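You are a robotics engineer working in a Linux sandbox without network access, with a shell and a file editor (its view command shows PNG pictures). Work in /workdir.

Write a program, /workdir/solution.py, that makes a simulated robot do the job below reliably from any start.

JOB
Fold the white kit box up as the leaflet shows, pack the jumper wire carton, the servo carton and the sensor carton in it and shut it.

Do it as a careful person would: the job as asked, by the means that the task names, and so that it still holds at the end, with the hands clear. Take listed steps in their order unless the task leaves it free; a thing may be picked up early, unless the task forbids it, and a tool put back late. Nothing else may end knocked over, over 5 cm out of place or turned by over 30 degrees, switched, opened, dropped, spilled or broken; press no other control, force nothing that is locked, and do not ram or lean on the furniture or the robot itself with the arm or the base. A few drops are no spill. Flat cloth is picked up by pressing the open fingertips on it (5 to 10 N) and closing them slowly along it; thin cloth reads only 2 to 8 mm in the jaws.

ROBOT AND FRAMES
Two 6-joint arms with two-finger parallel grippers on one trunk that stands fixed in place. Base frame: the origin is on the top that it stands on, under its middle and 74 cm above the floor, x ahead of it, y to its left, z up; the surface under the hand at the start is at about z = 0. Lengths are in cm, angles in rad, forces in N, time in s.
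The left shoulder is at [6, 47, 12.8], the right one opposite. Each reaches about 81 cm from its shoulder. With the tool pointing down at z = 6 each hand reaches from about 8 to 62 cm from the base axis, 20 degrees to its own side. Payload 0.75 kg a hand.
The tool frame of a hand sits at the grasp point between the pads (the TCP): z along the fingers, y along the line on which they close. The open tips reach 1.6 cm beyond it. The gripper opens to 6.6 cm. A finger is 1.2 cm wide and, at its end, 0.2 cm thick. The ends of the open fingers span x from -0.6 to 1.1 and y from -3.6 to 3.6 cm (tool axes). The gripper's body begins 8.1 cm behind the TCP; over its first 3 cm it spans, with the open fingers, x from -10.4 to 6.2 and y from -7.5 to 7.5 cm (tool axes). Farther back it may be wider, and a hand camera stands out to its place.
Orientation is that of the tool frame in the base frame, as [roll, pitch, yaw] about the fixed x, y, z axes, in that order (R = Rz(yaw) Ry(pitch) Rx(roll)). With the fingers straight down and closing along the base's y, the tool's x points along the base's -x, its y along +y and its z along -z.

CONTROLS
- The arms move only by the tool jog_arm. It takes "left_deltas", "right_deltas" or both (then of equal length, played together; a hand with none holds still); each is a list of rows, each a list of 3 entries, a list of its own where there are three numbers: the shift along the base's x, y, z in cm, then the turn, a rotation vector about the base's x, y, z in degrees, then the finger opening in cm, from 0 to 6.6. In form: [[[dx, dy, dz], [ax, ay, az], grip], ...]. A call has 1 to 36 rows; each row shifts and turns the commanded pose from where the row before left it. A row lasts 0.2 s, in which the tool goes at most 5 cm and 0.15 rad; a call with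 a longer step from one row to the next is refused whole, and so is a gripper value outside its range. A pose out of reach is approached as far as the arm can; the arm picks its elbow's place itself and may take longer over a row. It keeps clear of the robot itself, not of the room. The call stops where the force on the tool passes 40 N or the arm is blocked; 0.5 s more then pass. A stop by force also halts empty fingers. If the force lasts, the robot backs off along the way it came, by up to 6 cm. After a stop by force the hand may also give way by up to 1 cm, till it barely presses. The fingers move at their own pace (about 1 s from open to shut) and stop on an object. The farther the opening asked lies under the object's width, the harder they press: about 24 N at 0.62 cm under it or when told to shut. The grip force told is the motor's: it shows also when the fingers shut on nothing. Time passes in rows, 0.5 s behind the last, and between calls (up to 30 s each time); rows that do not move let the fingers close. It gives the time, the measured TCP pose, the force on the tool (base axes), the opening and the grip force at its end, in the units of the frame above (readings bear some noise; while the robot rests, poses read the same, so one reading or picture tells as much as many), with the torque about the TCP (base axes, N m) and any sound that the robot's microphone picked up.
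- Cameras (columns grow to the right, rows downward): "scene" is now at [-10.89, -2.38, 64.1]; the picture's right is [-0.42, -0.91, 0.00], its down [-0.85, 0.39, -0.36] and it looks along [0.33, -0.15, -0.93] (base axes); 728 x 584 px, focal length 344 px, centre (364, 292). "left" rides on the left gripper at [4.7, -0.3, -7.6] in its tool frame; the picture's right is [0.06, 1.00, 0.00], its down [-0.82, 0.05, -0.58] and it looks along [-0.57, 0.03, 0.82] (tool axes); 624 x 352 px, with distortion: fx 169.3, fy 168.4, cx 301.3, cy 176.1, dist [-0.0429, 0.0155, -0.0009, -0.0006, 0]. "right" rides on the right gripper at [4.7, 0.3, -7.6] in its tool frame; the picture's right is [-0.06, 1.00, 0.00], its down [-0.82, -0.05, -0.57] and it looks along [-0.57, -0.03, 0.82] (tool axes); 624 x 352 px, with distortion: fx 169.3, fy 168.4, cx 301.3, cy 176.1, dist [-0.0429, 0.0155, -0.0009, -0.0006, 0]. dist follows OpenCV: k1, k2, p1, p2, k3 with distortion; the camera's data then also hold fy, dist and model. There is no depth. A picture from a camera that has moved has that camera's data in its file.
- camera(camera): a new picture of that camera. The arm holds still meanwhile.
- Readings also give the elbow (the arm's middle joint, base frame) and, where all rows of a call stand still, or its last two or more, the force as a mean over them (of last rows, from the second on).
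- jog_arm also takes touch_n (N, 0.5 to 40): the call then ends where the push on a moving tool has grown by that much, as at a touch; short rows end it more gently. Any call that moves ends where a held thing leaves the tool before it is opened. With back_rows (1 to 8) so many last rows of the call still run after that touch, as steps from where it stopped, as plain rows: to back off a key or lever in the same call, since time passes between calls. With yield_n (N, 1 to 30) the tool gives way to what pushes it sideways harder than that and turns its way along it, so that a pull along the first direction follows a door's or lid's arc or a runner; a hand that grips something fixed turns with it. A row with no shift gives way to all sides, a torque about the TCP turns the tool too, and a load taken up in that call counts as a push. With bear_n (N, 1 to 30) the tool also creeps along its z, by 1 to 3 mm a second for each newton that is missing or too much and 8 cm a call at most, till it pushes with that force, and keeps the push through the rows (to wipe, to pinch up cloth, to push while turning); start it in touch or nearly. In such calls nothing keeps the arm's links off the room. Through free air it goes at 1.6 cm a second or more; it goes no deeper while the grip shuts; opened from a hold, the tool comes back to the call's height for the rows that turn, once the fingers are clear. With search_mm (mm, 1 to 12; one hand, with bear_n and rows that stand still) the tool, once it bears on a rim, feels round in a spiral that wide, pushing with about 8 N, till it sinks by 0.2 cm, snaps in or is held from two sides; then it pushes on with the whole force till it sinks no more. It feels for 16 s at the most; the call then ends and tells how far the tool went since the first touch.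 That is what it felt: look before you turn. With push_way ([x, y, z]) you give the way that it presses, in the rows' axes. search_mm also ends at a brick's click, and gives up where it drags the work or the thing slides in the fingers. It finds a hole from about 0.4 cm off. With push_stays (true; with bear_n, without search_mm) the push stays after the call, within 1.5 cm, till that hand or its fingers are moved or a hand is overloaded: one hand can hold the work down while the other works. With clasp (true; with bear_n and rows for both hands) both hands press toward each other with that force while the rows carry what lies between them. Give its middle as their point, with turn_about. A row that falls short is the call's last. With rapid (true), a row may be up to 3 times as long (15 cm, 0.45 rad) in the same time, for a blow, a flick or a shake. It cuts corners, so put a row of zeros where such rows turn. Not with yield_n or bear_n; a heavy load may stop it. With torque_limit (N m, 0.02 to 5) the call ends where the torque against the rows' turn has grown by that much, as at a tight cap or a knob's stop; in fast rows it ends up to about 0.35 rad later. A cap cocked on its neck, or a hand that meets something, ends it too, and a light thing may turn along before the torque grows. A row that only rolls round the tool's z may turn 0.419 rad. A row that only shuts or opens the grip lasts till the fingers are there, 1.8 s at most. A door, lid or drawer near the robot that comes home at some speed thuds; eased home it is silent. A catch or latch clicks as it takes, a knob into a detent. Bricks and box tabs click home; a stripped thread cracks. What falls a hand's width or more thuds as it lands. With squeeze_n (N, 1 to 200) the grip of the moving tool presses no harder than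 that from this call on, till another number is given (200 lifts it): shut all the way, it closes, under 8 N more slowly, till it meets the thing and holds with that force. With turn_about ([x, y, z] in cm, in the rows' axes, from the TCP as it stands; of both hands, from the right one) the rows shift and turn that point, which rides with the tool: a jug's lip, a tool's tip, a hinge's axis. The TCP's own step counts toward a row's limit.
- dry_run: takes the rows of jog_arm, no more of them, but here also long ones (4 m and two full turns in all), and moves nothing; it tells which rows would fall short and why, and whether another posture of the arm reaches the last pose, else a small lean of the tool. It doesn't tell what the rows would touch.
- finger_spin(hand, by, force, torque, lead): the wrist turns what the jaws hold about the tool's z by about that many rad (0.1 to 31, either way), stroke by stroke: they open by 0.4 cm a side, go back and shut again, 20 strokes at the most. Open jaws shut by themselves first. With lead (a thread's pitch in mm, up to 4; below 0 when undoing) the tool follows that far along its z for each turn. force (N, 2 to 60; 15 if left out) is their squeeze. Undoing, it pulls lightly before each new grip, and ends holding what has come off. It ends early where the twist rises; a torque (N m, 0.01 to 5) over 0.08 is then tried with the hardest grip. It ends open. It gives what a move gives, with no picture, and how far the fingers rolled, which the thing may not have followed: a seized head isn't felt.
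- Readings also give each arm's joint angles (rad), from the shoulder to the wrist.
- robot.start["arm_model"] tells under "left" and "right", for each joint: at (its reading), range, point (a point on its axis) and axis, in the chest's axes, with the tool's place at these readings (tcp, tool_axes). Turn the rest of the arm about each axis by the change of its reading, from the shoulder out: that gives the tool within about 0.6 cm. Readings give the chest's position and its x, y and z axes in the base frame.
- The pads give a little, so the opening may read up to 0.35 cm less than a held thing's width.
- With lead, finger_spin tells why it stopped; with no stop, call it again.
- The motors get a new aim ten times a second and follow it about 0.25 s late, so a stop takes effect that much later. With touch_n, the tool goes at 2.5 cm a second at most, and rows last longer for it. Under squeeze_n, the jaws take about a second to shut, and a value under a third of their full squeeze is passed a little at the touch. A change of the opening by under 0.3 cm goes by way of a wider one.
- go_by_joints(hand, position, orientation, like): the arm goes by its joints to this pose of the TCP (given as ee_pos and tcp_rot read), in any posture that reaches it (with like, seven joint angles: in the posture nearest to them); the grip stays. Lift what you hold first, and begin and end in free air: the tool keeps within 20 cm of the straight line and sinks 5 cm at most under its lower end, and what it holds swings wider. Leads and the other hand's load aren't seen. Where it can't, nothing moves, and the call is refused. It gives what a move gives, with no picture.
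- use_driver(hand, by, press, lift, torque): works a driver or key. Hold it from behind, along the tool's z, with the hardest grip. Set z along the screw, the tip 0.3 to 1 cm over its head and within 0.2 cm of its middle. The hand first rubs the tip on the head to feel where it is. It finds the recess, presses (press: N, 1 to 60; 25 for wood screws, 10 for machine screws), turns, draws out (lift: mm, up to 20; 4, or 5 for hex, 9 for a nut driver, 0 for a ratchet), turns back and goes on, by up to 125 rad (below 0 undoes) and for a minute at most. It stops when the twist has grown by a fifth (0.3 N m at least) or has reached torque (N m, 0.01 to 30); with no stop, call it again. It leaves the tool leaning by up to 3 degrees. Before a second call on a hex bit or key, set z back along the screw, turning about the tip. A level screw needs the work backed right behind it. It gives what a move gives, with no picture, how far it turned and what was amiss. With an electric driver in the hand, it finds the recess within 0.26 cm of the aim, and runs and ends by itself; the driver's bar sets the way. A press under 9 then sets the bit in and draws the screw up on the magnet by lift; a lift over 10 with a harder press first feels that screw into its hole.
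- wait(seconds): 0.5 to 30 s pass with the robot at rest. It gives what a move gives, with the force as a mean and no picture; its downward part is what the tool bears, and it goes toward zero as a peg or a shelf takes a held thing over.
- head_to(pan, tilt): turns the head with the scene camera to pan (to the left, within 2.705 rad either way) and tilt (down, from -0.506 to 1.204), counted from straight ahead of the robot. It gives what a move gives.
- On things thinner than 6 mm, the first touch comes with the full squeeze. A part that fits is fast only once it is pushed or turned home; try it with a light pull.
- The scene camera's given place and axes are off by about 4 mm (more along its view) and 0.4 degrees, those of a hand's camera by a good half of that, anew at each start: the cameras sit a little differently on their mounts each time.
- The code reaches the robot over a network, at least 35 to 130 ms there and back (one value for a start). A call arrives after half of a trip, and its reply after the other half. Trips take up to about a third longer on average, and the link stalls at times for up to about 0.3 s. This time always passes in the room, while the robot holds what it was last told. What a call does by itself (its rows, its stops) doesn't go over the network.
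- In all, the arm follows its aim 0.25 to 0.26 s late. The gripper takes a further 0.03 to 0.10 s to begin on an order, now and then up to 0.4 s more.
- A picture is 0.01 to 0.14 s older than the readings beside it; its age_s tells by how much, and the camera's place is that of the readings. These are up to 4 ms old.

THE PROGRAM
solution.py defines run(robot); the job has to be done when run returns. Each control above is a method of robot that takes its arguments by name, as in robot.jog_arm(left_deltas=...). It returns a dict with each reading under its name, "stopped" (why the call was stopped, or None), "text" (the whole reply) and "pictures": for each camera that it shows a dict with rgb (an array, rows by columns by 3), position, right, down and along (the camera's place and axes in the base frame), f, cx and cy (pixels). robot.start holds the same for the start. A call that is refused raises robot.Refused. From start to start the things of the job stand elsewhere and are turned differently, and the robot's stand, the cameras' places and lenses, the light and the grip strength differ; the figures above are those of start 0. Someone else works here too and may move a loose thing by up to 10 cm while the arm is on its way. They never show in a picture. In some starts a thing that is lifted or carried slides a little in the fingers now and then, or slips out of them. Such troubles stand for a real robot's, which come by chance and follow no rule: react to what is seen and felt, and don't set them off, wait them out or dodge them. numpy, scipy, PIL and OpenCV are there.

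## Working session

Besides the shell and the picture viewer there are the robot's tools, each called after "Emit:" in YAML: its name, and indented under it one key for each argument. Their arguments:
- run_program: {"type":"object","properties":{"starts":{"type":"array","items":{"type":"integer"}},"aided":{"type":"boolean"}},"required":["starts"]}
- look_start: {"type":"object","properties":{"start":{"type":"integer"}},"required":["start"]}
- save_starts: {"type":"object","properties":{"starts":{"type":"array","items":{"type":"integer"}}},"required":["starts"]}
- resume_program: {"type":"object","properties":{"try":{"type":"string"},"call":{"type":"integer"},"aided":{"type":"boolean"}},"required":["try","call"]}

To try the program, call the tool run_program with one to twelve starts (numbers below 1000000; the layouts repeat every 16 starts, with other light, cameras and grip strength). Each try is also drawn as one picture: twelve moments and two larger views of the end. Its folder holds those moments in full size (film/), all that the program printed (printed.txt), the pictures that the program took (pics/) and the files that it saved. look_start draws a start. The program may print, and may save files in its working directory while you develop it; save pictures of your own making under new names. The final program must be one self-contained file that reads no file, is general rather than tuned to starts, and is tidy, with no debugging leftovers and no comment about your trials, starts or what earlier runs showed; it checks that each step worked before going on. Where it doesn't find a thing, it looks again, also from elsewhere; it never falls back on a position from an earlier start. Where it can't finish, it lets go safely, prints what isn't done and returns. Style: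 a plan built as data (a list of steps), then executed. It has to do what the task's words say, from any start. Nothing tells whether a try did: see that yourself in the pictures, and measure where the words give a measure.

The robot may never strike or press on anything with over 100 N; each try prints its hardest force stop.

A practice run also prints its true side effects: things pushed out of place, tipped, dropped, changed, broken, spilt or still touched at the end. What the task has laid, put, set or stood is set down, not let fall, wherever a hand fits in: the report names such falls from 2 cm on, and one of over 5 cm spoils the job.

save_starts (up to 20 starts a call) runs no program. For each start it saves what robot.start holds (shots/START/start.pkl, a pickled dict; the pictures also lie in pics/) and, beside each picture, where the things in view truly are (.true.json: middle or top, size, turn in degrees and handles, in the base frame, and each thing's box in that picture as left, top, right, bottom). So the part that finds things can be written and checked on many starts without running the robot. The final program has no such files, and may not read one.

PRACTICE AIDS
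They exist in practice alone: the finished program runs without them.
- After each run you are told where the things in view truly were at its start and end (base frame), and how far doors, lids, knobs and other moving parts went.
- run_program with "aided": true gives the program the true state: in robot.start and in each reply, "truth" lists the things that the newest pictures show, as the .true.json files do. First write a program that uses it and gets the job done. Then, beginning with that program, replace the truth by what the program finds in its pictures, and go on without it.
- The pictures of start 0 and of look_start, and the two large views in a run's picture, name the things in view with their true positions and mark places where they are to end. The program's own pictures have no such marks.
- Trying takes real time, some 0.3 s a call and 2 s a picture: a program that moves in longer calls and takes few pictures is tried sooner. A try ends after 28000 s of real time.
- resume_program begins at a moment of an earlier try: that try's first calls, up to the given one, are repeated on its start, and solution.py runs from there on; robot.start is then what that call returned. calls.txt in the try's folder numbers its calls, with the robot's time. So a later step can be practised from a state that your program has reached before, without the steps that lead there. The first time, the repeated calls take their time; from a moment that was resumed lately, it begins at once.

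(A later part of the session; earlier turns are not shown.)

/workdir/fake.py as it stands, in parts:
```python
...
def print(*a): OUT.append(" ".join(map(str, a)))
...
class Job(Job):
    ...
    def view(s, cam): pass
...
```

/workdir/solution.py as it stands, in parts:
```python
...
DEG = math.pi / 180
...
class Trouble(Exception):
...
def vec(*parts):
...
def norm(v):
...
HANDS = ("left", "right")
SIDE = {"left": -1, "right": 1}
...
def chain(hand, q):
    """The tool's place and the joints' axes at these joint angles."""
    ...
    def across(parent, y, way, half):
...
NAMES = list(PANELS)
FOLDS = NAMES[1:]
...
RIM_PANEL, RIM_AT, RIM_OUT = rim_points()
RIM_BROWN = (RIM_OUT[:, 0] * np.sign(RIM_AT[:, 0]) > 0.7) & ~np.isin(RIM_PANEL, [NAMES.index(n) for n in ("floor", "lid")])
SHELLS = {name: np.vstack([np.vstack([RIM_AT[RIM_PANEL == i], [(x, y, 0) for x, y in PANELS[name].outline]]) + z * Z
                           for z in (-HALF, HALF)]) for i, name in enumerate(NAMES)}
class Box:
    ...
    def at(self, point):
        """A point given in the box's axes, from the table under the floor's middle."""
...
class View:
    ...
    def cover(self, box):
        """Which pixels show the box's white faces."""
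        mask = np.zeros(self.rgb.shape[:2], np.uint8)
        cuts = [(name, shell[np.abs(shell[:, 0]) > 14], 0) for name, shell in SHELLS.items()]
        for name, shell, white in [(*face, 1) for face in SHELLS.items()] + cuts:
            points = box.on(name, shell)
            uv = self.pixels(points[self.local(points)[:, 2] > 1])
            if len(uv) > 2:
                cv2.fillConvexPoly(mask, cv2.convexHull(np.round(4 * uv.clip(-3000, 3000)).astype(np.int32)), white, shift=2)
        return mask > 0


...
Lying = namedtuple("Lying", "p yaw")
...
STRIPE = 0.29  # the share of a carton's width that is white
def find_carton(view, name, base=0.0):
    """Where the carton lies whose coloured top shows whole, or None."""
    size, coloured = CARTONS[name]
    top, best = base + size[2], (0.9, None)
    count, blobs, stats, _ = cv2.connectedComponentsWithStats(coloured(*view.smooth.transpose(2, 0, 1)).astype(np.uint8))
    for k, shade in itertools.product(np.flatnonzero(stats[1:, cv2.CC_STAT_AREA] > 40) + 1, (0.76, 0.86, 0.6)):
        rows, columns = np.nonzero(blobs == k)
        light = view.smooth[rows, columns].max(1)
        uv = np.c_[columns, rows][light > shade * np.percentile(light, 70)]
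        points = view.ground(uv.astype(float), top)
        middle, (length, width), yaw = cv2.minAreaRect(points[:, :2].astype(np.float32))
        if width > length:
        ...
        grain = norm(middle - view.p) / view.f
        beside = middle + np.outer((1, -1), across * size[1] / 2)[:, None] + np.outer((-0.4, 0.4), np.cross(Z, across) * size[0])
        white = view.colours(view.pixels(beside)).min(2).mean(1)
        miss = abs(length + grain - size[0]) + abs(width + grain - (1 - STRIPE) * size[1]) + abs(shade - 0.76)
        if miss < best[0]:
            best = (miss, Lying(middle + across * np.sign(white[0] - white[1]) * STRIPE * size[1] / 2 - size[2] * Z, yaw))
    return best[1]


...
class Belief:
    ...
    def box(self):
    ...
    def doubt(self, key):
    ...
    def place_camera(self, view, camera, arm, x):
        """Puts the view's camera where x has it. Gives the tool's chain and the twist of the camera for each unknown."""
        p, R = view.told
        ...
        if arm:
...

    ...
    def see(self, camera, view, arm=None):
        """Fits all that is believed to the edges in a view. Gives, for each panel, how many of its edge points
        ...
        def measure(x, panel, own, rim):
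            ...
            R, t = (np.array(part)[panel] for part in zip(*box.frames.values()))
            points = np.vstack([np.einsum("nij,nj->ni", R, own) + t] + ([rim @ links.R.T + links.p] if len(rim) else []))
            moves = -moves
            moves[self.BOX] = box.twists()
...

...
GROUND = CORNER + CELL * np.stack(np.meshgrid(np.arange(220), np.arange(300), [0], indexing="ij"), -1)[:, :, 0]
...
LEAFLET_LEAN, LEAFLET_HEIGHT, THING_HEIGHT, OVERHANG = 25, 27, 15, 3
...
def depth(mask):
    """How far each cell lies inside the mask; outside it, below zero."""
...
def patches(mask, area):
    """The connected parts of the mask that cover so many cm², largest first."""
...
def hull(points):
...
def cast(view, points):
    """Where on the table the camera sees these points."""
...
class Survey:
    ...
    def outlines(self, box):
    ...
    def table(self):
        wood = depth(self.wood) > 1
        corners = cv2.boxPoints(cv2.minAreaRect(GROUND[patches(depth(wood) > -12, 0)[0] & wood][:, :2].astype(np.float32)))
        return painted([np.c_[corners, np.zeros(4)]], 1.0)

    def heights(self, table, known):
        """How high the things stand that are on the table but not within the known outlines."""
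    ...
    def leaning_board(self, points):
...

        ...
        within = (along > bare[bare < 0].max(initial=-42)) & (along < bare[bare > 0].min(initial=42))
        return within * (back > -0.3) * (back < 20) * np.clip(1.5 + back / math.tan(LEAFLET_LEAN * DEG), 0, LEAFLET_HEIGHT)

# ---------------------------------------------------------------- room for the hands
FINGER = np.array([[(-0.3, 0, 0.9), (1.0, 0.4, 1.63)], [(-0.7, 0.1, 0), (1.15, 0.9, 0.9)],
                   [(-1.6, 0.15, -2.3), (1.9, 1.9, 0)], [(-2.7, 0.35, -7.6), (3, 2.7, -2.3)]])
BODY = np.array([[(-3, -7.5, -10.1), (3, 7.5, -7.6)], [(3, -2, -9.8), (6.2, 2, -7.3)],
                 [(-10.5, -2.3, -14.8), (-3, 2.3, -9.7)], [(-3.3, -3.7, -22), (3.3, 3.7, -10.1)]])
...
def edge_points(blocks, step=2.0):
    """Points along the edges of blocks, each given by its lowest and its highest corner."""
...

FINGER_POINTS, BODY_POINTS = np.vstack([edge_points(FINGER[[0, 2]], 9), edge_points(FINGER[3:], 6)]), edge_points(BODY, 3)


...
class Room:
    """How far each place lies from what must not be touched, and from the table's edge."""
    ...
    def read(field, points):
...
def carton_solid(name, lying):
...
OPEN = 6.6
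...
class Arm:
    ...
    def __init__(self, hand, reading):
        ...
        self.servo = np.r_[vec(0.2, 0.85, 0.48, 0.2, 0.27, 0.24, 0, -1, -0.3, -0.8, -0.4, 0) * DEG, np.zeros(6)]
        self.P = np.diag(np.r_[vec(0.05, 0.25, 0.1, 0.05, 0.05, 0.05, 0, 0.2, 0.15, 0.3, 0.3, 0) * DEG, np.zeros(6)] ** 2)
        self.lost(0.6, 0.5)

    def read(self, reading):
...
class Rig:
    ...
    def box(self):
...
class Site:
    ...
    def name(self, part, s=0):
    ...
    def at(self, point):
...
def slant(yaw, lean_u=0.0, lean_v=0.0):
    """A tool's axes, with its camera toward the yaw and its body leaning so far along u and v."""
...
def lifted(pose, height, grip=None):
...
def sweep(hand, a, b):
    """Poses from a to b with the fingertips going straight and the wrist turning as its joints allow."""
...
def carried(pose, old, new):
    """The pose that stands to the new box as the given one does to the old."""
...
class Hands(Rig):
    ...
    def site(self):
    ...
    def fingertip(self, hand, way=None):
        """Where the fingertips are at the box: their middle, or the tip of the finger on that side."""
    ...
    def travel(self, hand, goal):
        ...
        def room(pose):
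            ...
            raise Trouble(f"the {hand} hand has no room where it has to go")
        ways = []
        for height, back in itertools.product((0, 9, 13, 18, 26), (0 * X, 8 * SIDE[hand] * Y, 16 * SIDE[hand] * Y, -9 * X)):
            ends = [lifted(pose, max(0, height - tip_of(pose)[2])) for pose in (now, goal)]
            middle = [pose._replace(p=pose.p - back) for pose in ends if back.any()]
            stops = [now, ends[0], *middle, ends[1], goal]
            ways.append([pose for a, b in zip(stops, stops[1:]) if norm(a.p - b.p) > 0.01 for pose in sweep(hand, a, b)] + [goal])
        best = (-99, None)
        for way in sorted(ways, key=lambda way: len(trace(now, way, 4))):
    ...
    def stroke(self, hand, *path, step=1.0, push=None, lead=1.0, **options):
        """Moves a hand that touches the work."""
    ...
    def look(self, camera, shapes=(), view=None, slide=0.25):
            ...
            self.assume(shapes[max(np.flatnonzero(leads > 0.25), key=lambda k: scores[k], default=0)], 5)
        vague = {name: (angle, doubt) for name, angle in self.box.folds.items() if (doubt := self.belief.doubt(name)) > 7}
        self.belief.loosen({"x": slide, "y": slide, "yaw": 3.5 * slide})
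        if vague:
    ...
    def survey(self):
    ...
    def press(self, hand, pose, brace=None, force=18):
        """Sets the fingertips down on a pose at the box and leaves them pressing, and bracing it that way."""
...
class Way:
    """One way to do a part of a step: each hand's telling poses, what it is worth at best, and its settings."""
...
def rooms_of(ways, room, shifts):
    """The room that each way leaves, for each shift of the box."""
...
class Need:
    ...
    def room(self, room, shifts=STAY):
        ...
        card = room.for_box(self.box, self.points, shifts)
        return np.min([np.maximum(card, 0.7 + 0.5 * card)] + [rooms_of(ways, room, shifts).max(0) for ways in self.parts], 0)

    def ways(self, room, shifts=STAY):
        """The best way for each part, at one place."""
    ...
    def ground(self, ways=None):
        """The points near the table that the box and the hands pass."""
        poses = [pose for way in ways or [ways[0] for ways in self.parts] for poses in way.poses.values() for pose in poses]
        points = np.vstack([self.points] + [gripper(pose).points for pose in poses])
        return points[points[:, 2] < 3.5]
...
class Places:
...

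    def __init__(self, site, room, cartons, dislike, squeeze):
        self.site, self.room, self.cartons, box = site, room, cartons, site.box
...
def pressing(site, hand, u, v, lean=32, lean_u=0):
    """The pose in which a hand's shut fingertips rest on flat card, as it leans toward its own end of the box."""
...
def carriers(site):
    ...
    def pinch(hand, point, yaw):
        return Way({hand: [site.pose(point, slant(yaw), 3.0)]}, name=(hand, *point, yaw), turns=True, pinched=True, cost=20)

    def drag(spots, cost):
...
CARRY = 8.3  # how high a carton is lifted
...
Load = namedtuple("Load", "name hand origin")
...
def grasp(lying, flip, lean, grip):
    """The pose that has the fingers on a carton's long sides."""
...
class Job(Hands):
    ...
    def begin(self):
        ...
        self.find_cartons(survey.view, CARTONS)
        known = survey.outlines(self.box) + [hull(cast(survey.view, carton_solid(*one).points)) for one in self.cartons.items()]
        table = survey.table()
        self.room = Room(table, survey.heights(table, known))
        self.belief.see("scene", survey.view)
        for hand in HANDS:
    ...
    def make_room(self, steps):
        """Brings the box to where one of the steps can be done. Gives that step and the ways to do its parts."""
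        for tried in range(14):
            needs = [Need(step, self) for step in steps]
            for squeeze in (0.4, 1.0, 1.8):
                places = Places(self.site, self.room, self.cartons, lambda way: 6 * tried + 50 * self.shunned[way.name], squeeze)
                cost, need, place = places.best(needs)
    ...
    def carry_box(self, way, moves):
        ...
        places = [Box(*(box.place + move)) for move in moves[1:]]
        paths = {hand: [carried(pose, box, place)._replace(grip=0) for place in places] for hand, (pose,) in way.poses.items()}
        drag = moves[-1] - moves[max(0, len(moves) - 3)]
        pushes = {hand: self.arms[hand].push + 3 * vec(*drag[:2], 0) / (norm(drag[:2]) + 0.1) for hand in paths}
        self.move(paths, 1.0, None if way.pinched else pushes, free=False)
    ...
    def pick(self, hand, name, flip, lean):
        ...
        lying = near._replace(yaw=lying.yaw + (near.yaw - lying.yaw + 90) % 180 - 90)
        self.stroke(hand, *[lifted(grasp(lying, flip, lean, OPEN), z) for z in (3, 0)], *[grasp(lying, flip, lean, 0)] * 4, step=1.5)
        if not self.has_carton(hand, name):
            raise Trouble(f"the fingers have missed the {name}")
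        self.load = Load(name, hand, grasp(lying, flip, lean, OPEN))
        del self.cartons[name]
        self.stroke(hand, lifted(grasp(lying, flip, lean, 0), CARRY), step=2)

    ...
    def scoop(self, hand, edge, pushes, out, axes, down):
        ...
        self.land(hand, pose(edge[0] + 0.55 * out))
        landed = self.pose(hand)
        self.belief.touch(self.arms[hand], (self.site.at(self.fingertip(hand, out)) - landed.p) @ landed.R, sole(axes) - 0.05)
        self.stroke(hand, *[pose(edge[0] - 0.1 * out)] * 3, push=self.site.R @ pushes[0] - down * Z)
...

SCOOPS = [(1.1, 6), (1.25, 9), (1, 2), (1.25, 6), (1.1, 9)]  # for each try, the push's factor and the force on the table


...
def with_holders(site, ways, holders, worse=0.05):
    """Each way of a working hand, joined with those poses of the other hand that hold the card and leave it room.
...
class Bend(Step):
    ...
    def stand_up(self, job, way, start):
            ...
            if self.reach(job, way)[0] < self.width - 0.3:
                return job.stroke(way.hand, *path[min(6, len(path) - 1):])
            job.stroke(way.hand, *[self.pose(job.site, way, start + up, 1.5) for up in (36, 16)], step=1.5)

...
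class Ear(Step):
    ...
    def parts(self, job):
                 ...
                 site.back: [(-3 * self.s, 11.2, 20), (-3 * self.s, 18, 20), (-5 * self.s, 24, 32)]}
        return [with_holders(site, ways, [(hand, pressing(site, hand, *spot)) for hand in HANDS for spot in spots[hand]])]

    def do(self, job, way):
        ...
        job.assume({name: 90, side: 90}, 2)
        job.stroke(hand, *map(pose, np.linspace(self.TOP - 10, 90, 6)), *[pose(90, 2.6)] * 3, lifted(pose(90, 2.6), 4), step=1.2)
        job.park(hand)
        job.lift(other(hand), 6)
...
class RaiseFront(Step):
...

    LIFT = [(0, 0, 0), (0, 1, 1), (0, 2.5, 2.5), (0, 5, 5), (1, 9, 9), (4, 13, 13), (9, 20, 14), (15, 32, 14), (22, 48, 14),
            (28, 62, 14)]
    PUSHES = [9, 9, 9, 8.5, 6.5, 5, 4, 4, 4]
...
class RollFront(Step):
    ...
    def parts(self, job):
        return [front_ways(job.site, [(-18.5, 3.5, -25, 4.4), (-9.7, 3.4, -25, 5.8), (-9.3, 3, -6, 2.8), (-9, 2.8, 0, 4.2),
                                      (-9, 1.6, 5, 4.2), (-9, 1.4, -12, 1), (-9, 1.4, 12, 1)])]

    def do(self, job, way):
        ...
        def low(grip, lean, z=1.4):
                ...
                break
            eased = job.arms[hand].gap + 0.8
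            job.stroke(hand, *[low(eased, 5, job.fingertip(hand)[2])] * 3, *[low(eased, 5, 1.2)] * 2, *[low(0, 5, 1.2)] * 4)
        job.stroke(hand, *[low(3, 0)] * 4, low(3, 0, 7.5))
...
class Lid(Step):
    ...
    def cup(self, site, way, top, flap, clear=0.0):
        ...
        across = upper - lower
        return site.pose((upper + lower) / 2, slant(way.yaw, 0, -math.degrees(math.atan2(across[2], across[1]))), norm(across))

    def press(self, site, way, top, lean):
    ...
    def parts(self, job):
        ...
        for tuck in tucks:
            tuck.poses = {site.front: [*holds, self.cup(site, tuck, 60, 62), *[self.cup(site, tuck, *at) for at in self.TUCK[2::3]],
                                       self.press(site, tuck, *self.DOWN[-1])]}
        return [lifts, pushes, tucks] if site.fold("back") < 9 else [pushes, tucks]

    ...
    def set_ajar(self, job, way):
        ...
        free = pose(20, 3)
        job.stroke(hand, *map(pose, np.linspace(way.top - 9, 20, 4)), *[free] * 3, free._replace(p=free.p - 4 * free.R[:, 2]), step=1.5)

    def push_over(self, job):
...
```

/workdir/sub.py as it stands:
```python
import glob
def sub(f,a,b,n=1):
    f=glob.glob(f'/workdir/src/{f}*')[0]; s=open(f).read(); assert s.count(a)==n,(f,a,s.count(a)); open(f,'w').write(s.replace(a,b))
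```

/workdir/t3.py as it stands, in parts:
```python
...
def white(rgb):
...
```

```bash
cd /workdir && python3 - <<'EOF'
from sub import sub
sub('15', '''RIM_BROWN = (RIM_OUT[:, 0] * np.sign(RIM_AT[:, 0]) > 0.7) & ~np.isin(RIM_PANEL, [NAMES.index(n) for n in ("floor", "lid")])
''', '''RIM_BROWN = (RIM_OUT[:, 0] * np.sign(RIM_AT[:, 0]) > 0.7) & ~np.isin(np.take(NAMES, RIM_PANEL), ("floor", "lid"))
''')
sub('20', '''                cv2.fillConvexPoly(mask, cv2.convexHull(np.round(4 * uv.clip(-3000, 3000)).astype(np.int32)), white, shift=2)
''', '''                quarters = np.round(4 * uv.clip(-3000, 3000)).astype(np.int32)
                cv2.fillConvexPoly(mask, cv2.convexHull(quarters), white, shift=2)
''')
sub('22', "    count, blobs, stats, _ = cv2", "    _, blobs, stats, _ = cv2")
sub('22', '''        beside = middle + np.outer((1, -1), across * size[1] / 2)[:, None] + np.outer((-0.4, 0.4), np.cross(Z, across) * size[0])
''', '''        ends = np.outer((-0.4, 0.4), np.cross(Z, across) * size[0])
        beside = middle + np.outer((1, -1), across * size[1] / 2)[:, None] + ends
''')
sub('22', '''            best = (miss, Lying(middle + across * np.sign(white[0] - white[1]) * STRIPE * size[1] / 2 - size[2] * Z, yaw))
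''', '''            middle = middle + across * np.sign(white[0] - white[1]) * STRIPE * size[1] / 2
            best = (miss, Lying(middle - size[2] * Z, yaw))
''')
sub('25', "Gives the tool's chain and the twist of the camera for each unknown.", "Gives the tool's chain and the camera's twist for each unknown.")
sub('25', '''            points = np.vstack([np.einsum("nij,nj->ni", R, own) + t] + ([rim @ links.R.T + links.p] if len(rim) else []))
''', '''            on_fingers = [rim @ links.R.T + links.p] if len(rim) else []
            points = np.vstack([np.einsum("nij,nj->ni", R, own) + t] + on_fingers)
''')
sub('28', '''        corners = cv2.boxPoints(cv2.minAreaRect(GROUND[patches(depth(wood) > -12, 0)[0] & wood][:, :2].astype(np.float32)))
''', '''        top = GROUND[patches(depth(wood) > -12, 0)[0] & wood]
        corners = cv2.boxPoints(cv2.minAreaRect(top[:, :2].astype(np.float32)))
''')
sub('28', '''        return within * (back > -0.3) * (back < 20) * np.clip(1.5 + back / math.tan(LEAFLET_LEAN * DEG), 0, LEAFLET_HEIGHT)
''', '''        heights = np.clip(1.5 + back / math.tan(LEAFLET_LEAN * DEG), 0, LEAFLET_HEIGHT)
        return within * (back > -0.3) * (back < 20) * heights
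''')
sub('30', '''FINGER_POINTS, BODY_POINTS = np.vstack([edge_points(FINGER[[0, 2]], 9), edge_points(FINGER[3:], 6)]), edge_points(BODY, 3)
''', '''FINGER_POINTS = np.vstack([edge_points(FINGER[[0, 2]], 9), edge_points(FINGER[3:], 6)])
BODY_POINTS = edge_points(BODY, 3)
''')
sub('40', '''        self.P = np.diag(np.r_[vec(0.05, 0.25, 0.1, 0.05, 0.05, 0.05, 0, 0.2, 0.15, 0.3, 0.3, 0) * DEG, np.zeros(6)] ** 2)
''', '''        doubts = vec(0.05, 0.25, 0.1, 0.05, 0.05, 0.05, 0, 0.2, 0.15, 0.3, 0.3, 0) * DEG
        self.P = np.diag(np.r_[doubts, np.zeros(6)] ** 2)
''')
sub('50', '''        ways = []
        for height, back in itertools.product((0, 9, 13, 18, 26), (0 * X, 8 * SIDE[hand] * Y, 16 * SIDE[hand] * Y, -9 * X)):
''', '''        ways, inward = [], SIDE[hand] * Y
        for height, back in itertools.product((0, 9, 13, 18, 26), (0 * X, 8 * inward, 16 * inward, -9 * X)):
''')
sub('50', '''            ways.append([pose for a, b in zip(stops, stops[1:]) if norm(a.p - b.p) > 0.01 for pose in sweep(hand, a, b)] + [goal])
''', '''            legs = [sweep(hand, a, b) for a, b in zip(stops, stops[1:]) if norm(a.p - b.p) > 0.01]
            ways.append([*itertools.chain(*legs), goal])
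''')
sub('50', '''        vague = {name: (angle, doubt) for name, angle in self.box.folds.items() if (doubt := self.belief.doubt(name)) > 7}
''', '''        vague = {name: (self.box.folds[name], doubt) for name in FOLDS if (doubt := self.belief.doubt(name)) > 7}
''')
sub('55', '''        return np.min([np.maximum(card, 0.7 + 0.5 * card)] + [rooms_of(ways, room, shifts).max(0) for ways in self.parts], 0)
''', '''        hands = [rooms_of(ways, room, shifts).max(0) for ways in self.parts]
        return np.min([np.maximum(card, 0.7 + 0.5 * card), *hands], 0)
''')
sub('55', '''        poses = [pose for way in ways or [ways[0] for ways in self.parts] for poses in way.poses.values() for pose in poses]
''', '''        ways = ways or [part[0] for part in self.parts]
        poses = [pose for way in ways for poses in way.poses.values() for pose in poses]
''')
sub('55', '''        return Way({hand: [site.pose(point, slant(yaw), 3.0)]}, name=(hand, *point, yaw), turns=True, pinched=True, cost=20)
''', '''        poses = {hand: [site.pose(point, slant(yaw), 3.0)]}
        return Way(poses, name=(hand, *point, yaw), turns=True, pinched=True, cost=20)
''')
sub('58', '''        known = survey.outlines(self.box) + [hull(cast(survey.view, carton_solid(*one).points)) for one in self.cartons.items()]
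        table = survey.table()
        self.room = Room(table, survey.heights(table, known))
''', '''        cartons = [hull(cast(survey.view, carton_solid(*one).points)) for one in self.cartons.items()]
        table = survey.table()
        self.room = Room(table, survey.heights(table, survey.outlines(self.box) + cartons))
''')
sub('58', '''        for tried in range(14):
''', '''        def dislike(way):
            return 6 * tried + 50 * self.shunned[way.name]

        for tried in range(14):
''')
sub('58', "lambda way: 6 * tried + 50 * self.shunned[way.name], squeeze)", "dislike, squeeze)")
sub('58', '''        paths = {hand: [carried(pose, box, place)._replace(grip=0) for place in places] for hand, (pose,) in way.poses.items()}
''', '''        paths = {hand: [carried(pose, box, place)._replace(grip=0) for place in places]
                 for hand, (pose,) in way.poses.items()}
''')
sub('58', '''        self.stroke(hand, *[lifted(grasp(lying, flip, lean, OPEN), z) for z in (3, 0)], *[grasp(lying, flip, lean, 0)] * 4, step=1.5)
''', '''        pose = grasp(lying, flip, lean, OPEN)
        self.stroke(hand, lifted(pose, 3), pose, *[pose._replace(grip=0)] * 4, step=1.5)
''')
sub('58', "Load(name, hand, grasp(lying, flip, lean, OPEN))", "Load(name, hand, pose)")
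sub('58', "        self.stroke(hand, lifted(grasp(lying, flip, lean, 0), CARRY), step=2)", "        self.stroke(hand, lifted(pose, CARRY, 0), step=2)")
sub('58', '''        landed = self.pose(hand)
''', '''        landed, tip = self.pose(hand), self.site.at(self.fingertip(hand, out))
''')
sub('58', "(self.site.at(self.fingertip(hand, out)) - landed.p) @ landed.R", "(tip - landed.p) @ landed.R")
sub('60', '''SCOOPS = [(1.1, 6), (1.25, 9), (1, 2), (1.25, 6), (1.1, 9)]  # for each try, the push's factor and the force on the table
''', '''# For each go at a panel's edge, the push's factor and the force on the table.
SCOOPS = [(1.1, 6), (1.25, 9), (1, 2), (1.25, 6), (1.1, 9)]
''')
sub('60', '''        return [with_holders(site, ways, [(hand, pressing(site, hand, *spot)) for hand in HANDS for spot in spots[hand]])]
''', '''        holders = [(hand, pressing(site, hand, *spot)) for hand in HANDS for spot in spots[hand]]
        return [with_holders(site, ways, holders)]
''')
sub('60', '''        job.stroke(hand, *map(pose, np.linspace(self.TOP - 10, 90, 6)), *[pose(90, 2.6)] * 3, lifted(pose(90, 2.6), 4), step=1.2)
''', '''        free = pose(90, 2.6)
        job.stroke(hand, *map(pose, np.linspace(self.TOP - 10, 90, 6)), *[free] * 3, lifted(free, 4), step=1.2)
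''')
sub('60', '''(15, 32, 14), (22, 48, 14),
            (28, 62, 14)]''', '''(15, 32, 14),
            (22, 48, 14), (28, 62, 14)]''')
sub('60', '''(-9.3, 3, -6, 2.8), (-9, 2.8, 0, 4.2),
                                      (-9, 1.6, 5, 4.2),''', '''(-9.3, 3, -6, 2.8),
                                      (-9, 2.8, 0, 4.2), (-9, 1.6, 5, 4.2),''')
sub('60', '''            eased = job.arms[hand].gap + 0.8
            job.stroke(hand, *[low(eased, 5, job.fingertip(hand)[2])] * 3, *[low''', '''            eased, height = job.arms[hand].gap + 0.8, job.fingertip(hand)[2]
            job.stroke(hand, *[low(eased, 5, height)] * 3, *[low''')
sub('70', '''        return site.pose((upper + lower) / 2, slant(way.yaw, 0, -math.degrees(math.atan2(across[2], across[1]))), norm(across))
''', '''        lean = -math.degrees(math.atan2(across[2], across[1]))
        return site.pose((upper + lower) / 2, slant(way.yaw, 0, lean), norm(across))
''')
sub('70', '''            tuck.poses = {site.front: [*holds, self.cup(site, tuck, 60, 62), *[self.cup(site, tuck, *at) for at in self.TUCK[2::3]],
                                       self.press(site, tuck, *self.DOWN[-1])]}
''', '''            cups = [self.cup(site, tuck, *at) for at in ((60, 62), *self.TUCK[2::3])]
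            tuck.poses = {site.front: [*holds, *cups, self.press(site, tuck, *self.DOWN[-1])]}
''')
sub('70', '''        job.stroke(hand, *map(pose, np.linspace(way.top - 9, 20, 4)), *[free] * 3, free._replace(p=free.p - 4 * free.R[:, 2]), step=1.5)
''', '''        away = free._replace(p=free.p - 4 * free.R[:, 2])
        job.stroke(hand, *map(pose, np.linspace(way.top - 9, 20, 4)), *[free] * 3, away, step=1.5)
''')
sub('60', '''                return job.stroke(way.hand, *path[min(6, len(path) - 1):])
''', '''                job.stroke(way.hand, *(path[6:] or path[-1:]))
                return
''')
EOF
./mk final; awk 'length>120{print FNR": "length": "$0}' solution.py
python3 - <<'EOF'
import ast,re,collections
src=open('/workdir/solution.py').read(); t=ast.parse(src)
uses=collections.Counter()
for n in ast.walk(t):
    if isinstance(n,ast.Name) and isinstance(n.ctx,ast.Load): uses[n.id]+=1
    if isinstance(n,ast.Attribute) and isinstance(n.ctx,ast.Load): uses[n.attr]+=1
for n in ast.walk(t):
    if isinstance(n,(ast.FunctionDef,ast.ClassDef)) and not uses[n.name] and not n.name.startswith('__'): print('unused def',n.name,n.lineno)
    if isinstance(n,ast.Name) and isinstance(n.ctx,ast.Store) and not uses[n.id] and n.id!='_': print('unused name',n.id,n.lineno)
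    if isinstance(n,ast.Attribute) and isinstance(n.ctx,ast.Store) and not uses[n.attr]: print('unused attr',n.attr,n.lineno)
    if isinstance(n,(ast.Import,ast.ImportFrom)):
        for a in n.names:
            if not uses[a.asname or a.name]: print('unused import',a.name)
    if isinstance(n,ast.FunctionDef):
        loads={m.id for m in ast.walk(n) if isinstance(m,ast.Name) and isinstance(m.ctx,ast.Load)}
        for m in ast.walk(n):
            if isinstance(m,ast.Name) and isinstance(m.ctx,ast.Store) and m.id not in loads and m.id!='_': print('unused local',n.name,m.id,m.lineno)
        for a in n.args.args:
            if a.arg not in loads and a.arg!='self': print('unused arg',n.name,a.arg,n.lineno)
EOF
sed -n 1,60p fake.py | cut -c1-160 | head -40
```

```text
unused arg shapes site 1741
unused arg outcomes site 1744
unused arg bulk site 1747
unused arg shapes site 1970
unused arg outcomes site 1973
unused arg outcomes site 2021
unused arg shapes site 2124
unused arg outcomes site 2127
import os
"""offline kinematic run of the whole plan: python3 fake.py [-v] layouts"""
import sys, glob, pickle, time, traceback
src = "".join(l for f in sorted(glob.glob('/workdir/src/[0-9][0-9]_*.py')) for l in open(f) if not l.endswith("# REAL\n"))
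exec(compile(src, 'solution', 'exec'))
np.set_printoptions(precision=1, suppress=True, linewidth=200)
ROOMS = pickle.load(open('/workdir/rooms.pkl', 'rb')); V = '-v' in sys.argv
_print = print; OUT = []
def print(*a): OUT.append(" ".join(map(str, a)))
def find_carton(view, name, base=0): return A.cartons.get(name)
class Job(Job):
    things = {}; rows = 0; moved = 0; asides = 0
    def __init__(s, robot): super().__init__(robot); globals()['A'] = s
    def begin(s):
        c, yaw, L, table, H = s.robot.layout; s.room = Room(table, H); s.belief.x[:3] = c[0], c[1], yaw; s.cartons = {n: Lying(*l) for n, l in L.items()}
        for h in HANDS: s.move({h: [parked(h)]}); s.arms[h].known = True
        for h in HANDS: s.calibrate(h)
    def call(s, control, **a): return s.reply
    def look(s, cam, shapes=(), **k):
        if shapes: s.assume(shapes[-1])
        return 1
    def view(s, cam): pass
    def bear(s, *a): pass
    def has_card(s, h): return True
    def lean_on(s, *a): pass
    def locate(s, shapes=()):
        for h in HANDS: s.park(h)
        s.belief.x[:3] += RNG.normal(size=3) * (0.3, 0.3, 0.8)
    def carry_box(s, *a): s.moved += 1; super().carry_box(*a)
    def put_aside(s, *a): s.asides += 1; super().put_aside(*a)
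    def show(s, *a, **k):
        if a[0] == "shut": s.clicks += 1
    def say(s, *a):
        if V: print(*a)
    def rooms(s, tag, h, poses):
        o = other(h); print("   room", tag, h, "hands %.1f room %.1f spare %.2f low %.1f things %.1f" % (min(between_hands({h: p, o: s.pose(o)}) for p in poses)
    def pick(s, hand, name, *a): s.width = CARTONS[name].size[1]; super().pick(hand, name, *a); 
    def set_down(s, *a): super().set_down(*a); s.width = 0
    width = 0
    def move(s, paths, step=3.0, push=None, lead=1.0, free=True, **o):
```

```bash
cd /workdir && cat > t21.py <<'EOF'
import numpy as np, pickle, glob, json, cv2
from PIL import Image
def load(f):
    G={'__name__':'x'}; exec(compile(open(f).read(),f,'exec'),G); return G
A,B=load('bak/pre_tidy.py'),load('solution.py')
print('brown',(A['RIM_BROWN']==B['RIM_BROWN']).all(), (A['FINGER_POINTS']==B['FINGER_POINTS']).all())
log=pickle.load(open('runs/078_start90/log.pkl','rb'))
res=[]
for G in (A,B):
    out=[]
    start=pickle.load(open(sorted(glob.glob('shots/*/start.pkl'))[0],'rb'))
    for L in [l for l in log if l['cam']=='scene'][:2]+[l for l in log if l['cam']!='scene'][3:6]:
        b=G['Belief'](start); b.x,b.P,b.mounts=L['x'].copy(),L['P'].astype(float),L['mounts']
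        pic=dict(L['pic']); pic['rgb']=cv2.imdecode(pic['rgb'],1)
        arm=G['Arm'](L['cam'],L['r']) if L['cam']!='scene' else None
        v=b.view(L['cam'],pic,arm)
        out.append(v.cover(b.box).sum())
        for n in G['CARTONS']:
            c=G['find_carton'](v,n); out+= [*c.p,c.yaw] if c else [0]
        if not arm:
            s=G['Survey'](v,G['robot_bodies']({h:G['parked'](h) for h in G['HANDS']})); t=s.table(); out+=[t.sum(), s.heights(t,s.outlines(b.box)).sum()]
        b.see(L['cam'],v,arm); out+=list(b.x)
        if arm: out+=list(np.diag(arm.P))
    res.append(np.array(out,float))
print(len(res[0]),np.abs(res[0]-res[1]).max())
EOF
(SEED=1 OMP_NUM_THREADS=1 python3 fake.py 15 8 > f1.txt 2>&1 &) ; OMP_NUM_THREADS=1 python3 t21.py; SEED=2 OMP_NUM_THREADS=1 python3 fake.py 9 15 > f2.txt 2>&1; sleep 20; cut -c1-200 f1.txt f2.txt
```

```text
brown True True
346 0.0
-- 15: 12 moves 3 asides 896s cpu 164s The box is folded, packed and shut.
-- 8: 12 moves 2 asides 852s cpu 154s The box is folded, packed and shut.
-- 9: 11 moves 2 asides 788s cpu 154s The box is folded, packed and shut.
-- 15: 12 moves 3 asides 914s cpu 164s The box is folded, packed and shut.
```

```bash
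cd /workdir && ./mk
```

```text
(no output)
```

Emit:
run_program:
  starts: [128,130,133,134,136,137,138,139,140,141,143,153]
  aided: true

```text
start 128: the program ran to its end; ended at 1183 s after 461 calls; force stops 0; side effects: none; picture: runs/082_start128/film.png
truly, at the start (base frame, cm): white kit box middle [19.4, 6.6, 0.2], turned 23.0 degrees; jumper wire carton middle [11.9, -18.2, 0.9], turned -110.0 degrees; white kit box inside top [19.3, 6.7, 0.3], turned 23.0 degrees; servo carton middle [0.5, -18.0, 1.0], turned -83.0 degrees; sensor carton middle [7.7, -30.9, 1.0], turned -67.0 degrees; label printer power button middle [48.1, -40.2, 8.3], slid to -0.0 (shut 0.0, open 0.2); label printer middle [56.9, -37.0, 6.5], turned -92.0 degrees; box leaflet middle [44.9, 23.7, 13.3], turned -84.0 degrees; seventh socket switch middle [68.6, 46.5, 33.7], turned to -7.0 degrees (shut -7.0, open 7.0); eighth socket switch middle [68.6, 43.5, 33.7], turned to 7.0 degrees (shut -7.0, open 7.0); tape dispenser middle [62.5, 60.0, 3.6], turned -87.0 degrees; white kit box right lid wing middle [20.3, 31.3, 0.2], turned to 0.0 degrees (shut 90.0, open 0.0); white kit box right back ear middle [25.7, 21.5, 0.2], turned to 0.0 degrees (shut 90.0, open 0.0); white kit box lid flap middle [6.6, 36.1, 0.2], turned to 0.0 degrees (shut 90.0, open 0.0); white kit box lid middle [10.6, 26.7, 0.2], turned to 0.0 degrees (shut 90.0, open 0.0); white kit box right side middle [30.1, 11.3, 0.2], turned to 0.0 degrees (shut 90.0, open 0.0)
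truly, at the end (base frame, cm): white kit box middle [20.7, -7.2, 0.2], turned -3.0 degrees; white kit box inside top [20.7, -7.1, 0.3], turned -3.0 degrees; label printer power button middle [48.1, -40.2, 8.3], slid to -0.0 (shut 0.0, open 0.2); box leaflet middle [44.9, 23.7, 13.3], turned -84.0 degrees; white kit box wall top middle [20.3, -15.6, 5.2], turned to 94.9 degrees (shut 90.0, open 0.0); white kit box front wall middle [20.3, -15.9, 2.7], turned to 89.5 degrees (shut 90.0, open 0.0); white kit box inner wall middle [20.3, -15.2, 2.7], turned to 84.3 degrees (shut 90.0, open 0.0); white kit box lid flap middle [20.3, -14.7, 2.7], turned to 85.7 degrees (shut 90.0, open 0.0); label printer middle [56.9, -37.0, 6.5], turned -92.0 degrees; white kit box lid middle [20.7, -6.5, 5.0], turned to 94.0 degrees (shut 90.0, open 0.0); white kit box right side middle [29.8, -7.7, 2.7], turned to 90.0 degrees (shut 90.0, open 0.0); white kit box right lid wing middle [29.0, -7.2, 3.1], turned to 103.1 degrees (shut 90.0, open 0.0)
truly, parts that move: label printer power button slides from 0 (shut) to 2 (open) mm: -0 at the start, -0 to -0 on the way, -0 at the end; seventh socket switch turns from -7 (shut) to 7 (open) degrees: -7 at the start, -7 to -7 on the way, -7 at the end; eighth socket switch turns from -7 (shut) to 7 (open) degrees: 7 at the start, 7 to 7 on the way, 7 at the end; white kit box right lid wing turns from 90 (shut) to 0 (open) degrees: 0 at the start, 0 to 172 on the way, 103.1 at the end; white kit box right back ear turns from 90 (shut) to 0 (open) degrees: 0 at the start, -74.8 to 150.4 on the way, 89.5 at the end; white kit box lid flap turns from 90 (shut) to 0 (open) degrees: 0 at the start, 0 to 123.5 on the way, 85.7 at the end; white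 kit box lid turns from 90 (shut) to 0 (open) degrees: 0 at the start, -0.7 to 94.6 on the way, 94 at the end; white kit box right side turns from 90 (shut) to 0 (open) degrees: 0 at the start, 0 to 159.7 on the way, 90 at the end

start 130: the program ran to its end; ended at 1240 s after 472 calls; force stops 0; side effects: none; picture: runs/082_start130/film.png
truly, at the start (base frame, cm): white kit box middle [16.5, 3.7, 0.2], turned 4.0 degrees; jumper wire carton middle [16.5, -28.4, 0.9], turned -87.0 degrees; white kit box inside top [16.5, 3.9, 0.3], turned 4.0 degrees; servo carton middle [24.2, -41.4, 1.0], turned 143.0 degrees; sensor carton middle [4.3, -17.5, 1.0], turned -93.0 degrees; tape dispenser middle [62.5, 50.0, 3.6], turned -87.0 degrees; label printer power button middle [48.1, -50.2, 8.3], slid to -0.0 (shut 0.0, open 0.2); white kit box right lid wing middle [25.7, 26.6, 0.2], turned to 0.0 degrees (shut 90.0, open 0.0); seventh socket switch middle [68.6, 36.5, 33.7], turned to -7.0 degrees (shut -7.0, open 7.0); box leaflet middle [42.5, 15.5, 13.3], turned -95.0 degrees; white kit box lid flap middle [14.4, 35.8, 0.2], turned to 0.0 degrees (shut 90.0, open 0.0); eighth socket switch middle [68.6, 33.5, 33.7], turned to 7.0 degrees (shut -7.0, open 7.0); label printer middle [56.9, -47.0, 6.5], turned -92.0 degrees; white kit box lid middle [15.1, 25.6, 0.2], turned to 0.0 degrees (shut 90.0, open 0.0); white kit box right back ear middle [27.4, 15.6, 0.2], turned to 0.0 degrees (shut 90.0, open 0.0); white kit box inner wall middle [17.6, -13.2, 0.2], turned to -0.0 degrees (shut 90.0, open 0.0)
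truly, at the end (base frame, cm): white kit box middle [19.8, -6.8, 0.2], turned -2.0 degrees; white kit box inside top [19.8, -6.7, 0.3], turned -2.0 degrees; label printer power button middle [48.1, -50.2, 8.3], slid to -0.0 (shut 0.0, open 0.2); white kit box wall top middle [19.5, -15.2, 5.2], turned to 94.9 degrees (shut 90.0, open 0.0); white kit box front wall middle [19.5, -15.5, 2.7], turned to 89.5 degrees (shut 90.0, open 0.0); white kit box inner wall middle [19.5, -14.8, 2.7], turned to 84.3 degrees (shut 90.0, open 0.0); white kit box lid flap middle [19.5, -14.4, 2.6], turned to 85.6 degrees (shut 90.0, open 0.0); box leaflet middle [42.5, 15.5, 13.3], turned -95.0 degrees; label printer middle [56.9, -47.0, 6.5], turned -92.0 degrees; white kit box lid middle [19.9, -6.1, 5.0], turned to 94.1 degrees (shut 90.0, open 0.0); white kit box right side middle [29.0, -7.2, 2.7], turned to 90.2 degrees (shut 90.0, open 0.0); white kit box right lid wing middle [28.2, -6.8, 3.0], turned to 101.0 degrees (shut 90.0, open 0.0)
truly, parts that move: label printer power button slides from 0 (shut) to 2 (open) mm: -0 at the start, -0 to -0 on the way, -0 at the end; white kit box right lid wing turns from 90 (shut) to 0 (open) degrees: 0 at the start, 0 to 168.6 on the way, 101 at the end; seventh socket switch turns from -7 (shut) to 7 (open) degrees: -7 at the start, -7 to -7 on the way, -7 at the end; white kit box lid flap turns from 90 (shut) to 0 (open) degrees: 0 at the start, 0 to 123.1 on the way, 85.6 at the end; eighth socket switch turns from -7 (shut) to 7 (open) degrees: 7 at the start, 7 to 7 on the way, 7 at the end; white kit box lid turns from 90 (shut) to 0 (open) degrees: 0 at the start, -0.6 to 94.1 on the way, 94.1 at the end; white kit box right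 back ear turns from 90 (shut) to 0 (open) degrees: 0 at the start, -70.6 to 150.9 on the way, 89.6 at the end; white kit box inner wall turns from 90 (shut) to 0 (open) degrees: -0 at the start, -1 to 110.1 on the way, 84.3 at the end

start 133: the program ran to its end; ended at 1166 s after 462 calls; force stops 0; side effects: none; picture: runs/082_start133/film.png
truly, at the start (base frame, cm): white kit box middle [16.8, -18.5, 0.2], turned 156.0 degrees; jumper wire carton middle [9.8, 24.4, 0.9], turned -130.0 degrees; white kit box inside top [16.7, -18.7, 0.3], turned 156.0 degrees; servo carton middle [24.3, 13.1, 1.0], turned 72.0 degrees; sensor carton middle [0.3, 14.8, 1.0], turned 107.0 degrees; white kit box left front ear middle [32.0, -12.9, 0.2], turned to -0.0 degrees (shut 90.0, open 0.0); white kit box left side middle [27.5, -23.2, 0.2], turned to 0.0 degrees (shut 90.0, open 0.0); white kit box inner wall middle [23.6, -3.0, 0.2], turned to -0.0 degrees (shut 90.0, open 0.0); white kit box wall top middle [22.4, -5.6, 0.2], turned to -0.0 degrees (shut 90.0, open 0.0); white kit box front wall middle [21.3, -8.2, 0.2], turned to -0.0 degrees (shut 90.0, open 0.0); white kit box left back ear middle [23.1, -33.5, 0.2], turned to 0.0 degrees (shut 90.0, open 0.0); white kit box back wall middle [12.3, -28.8, 0.2], turned to -0.0 degrees (shut 90.0, open 0.0); white kit box right front ear middle [10.6, -3.5, 0.2], turned to -0.0 degrees (shut 90.0, open 0.0); white kit box left lid wing middle [17.7, -43.2, 0.2], turned to 0.0 degrees (shut 90.0, open 0.0); white kit box right side middle [6.1, -13.9, 0.2], turned to 0.0 degrees (shut 90.0, open 0.0); white kit box lid middle [8.0, -38.6, 0.2], turned to 0.0 degrees (shut 90.0, open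 0.0)
truly, at the end (base frame, cm): white kit box middle [19.9, 6.8, 0.2], turned -176.0 degrees; white kit box inside top [19.9, 6.6, 0.3], turned -176.0 degrees; white kit box wall top middle [19.3, 15.1, 5.2], turned to 94.1 degrees (shut 90.0, open 0.0); white kit box front wall middle [19.3, 15.4, 2.7], turned to 89.5 degrees (shut 90.0, open 0.0); white kit box inner wall middle [19.3, 14.7, 2.7], turned to 85.1 degrees (shut 90.0, open 0.0); white kit box lid flap middle [19.4, 14.3, 2.5], turned to 85.2 degrees (shut 90.0, open 0.0); white kit box lid middle [19.9, 6.1, 4.9], turned to 94.5 degrees (shut 90.0, open 0.0); white kit box left side middle [29.0, 7.4, 2.7], turned to 90.1 degrees (shut 90.0, open 0.0)
truly, parts that move: white kit box left front ear turns from 90 (shut) to 0 (open) degrees: -0 at the start, -66.6 to 149.5 on the way, 89.6 at the end; white kit box left side turns from 90 (shut) to 0 (open) degrees: 0 at the start, 0 to 157.2 on the way, 90.1 at the end; white kit box inner wall turns from 90 (shut) to 0 (open) degrees: -0 at the start, -0 to 110 on the way, 85.1 at the end; white kit box wall top turns from 90 (shut) to 0 (open) degrees: -0 at the start, -0 to 97.6 on the way, 94.1 at the end; white kit box front wall turns from 90 (shut) to 0 (open) degrees: -0 at the start, -0.1 to 90.5 on the way, 89.5 at the end; white kit box left back ear turns from 90 (shut) to 0 (open) degrees: 0 at the start, -66.6 to 151.9 on the way, 89.5 at the end; white kit box back wall turns from 90 (shut) to 0 (open) degrees: -0 at the start, -0.5 to 90.5 on the way, 87.7 at the end; white kit box right front ear turns from 90 (shut) to 0 (open) degrees: -0 at the start, -70.1 to 149 on the way, 89.6 at the end

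start 134: the program ran to its end; ended at 1101 s after 414 calls; force stops 0; side effects: none; picture: runs/082_start134/film.png
truly, at the start (base frame, cm): white kit box middle [25.4, 4.9, 0.2], turned -19.0 degrees; jumper wire carton middle [-0.2, -17.0, 0.9], turned -109.0 degrees; white kit box inside top [25.5, 5.1, 0.3], turned -19.0 degrees; servo carton middle [24.9, -26.6, 1.0], turned 128.0 degrees; sensor carton middle [34.3, -16.8, 1.0], turned 23.0 degrees; white kit box right side middle [36.4, 1.0, 0.2], turned to -0.0 degrees (shut 90.0, open 0.0); white kit box right back ear middle [40.1, 11.6, 0.2], turned to 0.0 degrees (shut 90.0, open 0.0); white kit box right front ear middle [32.7, -9.6, 0.2], turned to -0.0 degrees (shut 90.0, open 0.0); box leaflet middle [55.9, 6.4, 13.3], turned -91.0 degrees; white kit box back wall middle [29.1, 15.5, 0.2], turned to -0.0 degrees (shut 90.0, open 0.0); white kit box front wall middle [21.7, -5.7, 0.2], turned to 0.0 degrees (shut 90.0, open 0.0); white kit box wall top middle [20.7, -8.4, 0.2], turned to 0.0 degrees (shut 90.0, open 0.0); white kit box inner wall middle [19.8, -11.1, 0.2], turned to 0.0 degrees (shut 90.0, open 0.0); white kit box right lid wing middle [42.9, 22.4, 0.2], turned to 0.0 degrees (shut 90.0, open 0.0); white kit box left side middle [14.3, 8.8, 0.2], turned to 0.0 degrees (shut 90.0, open 0.0); white kit box lid middle [32.7, 25.6, 0.2], turned to 0.0 degrees (shut 90.0, open 0.0)
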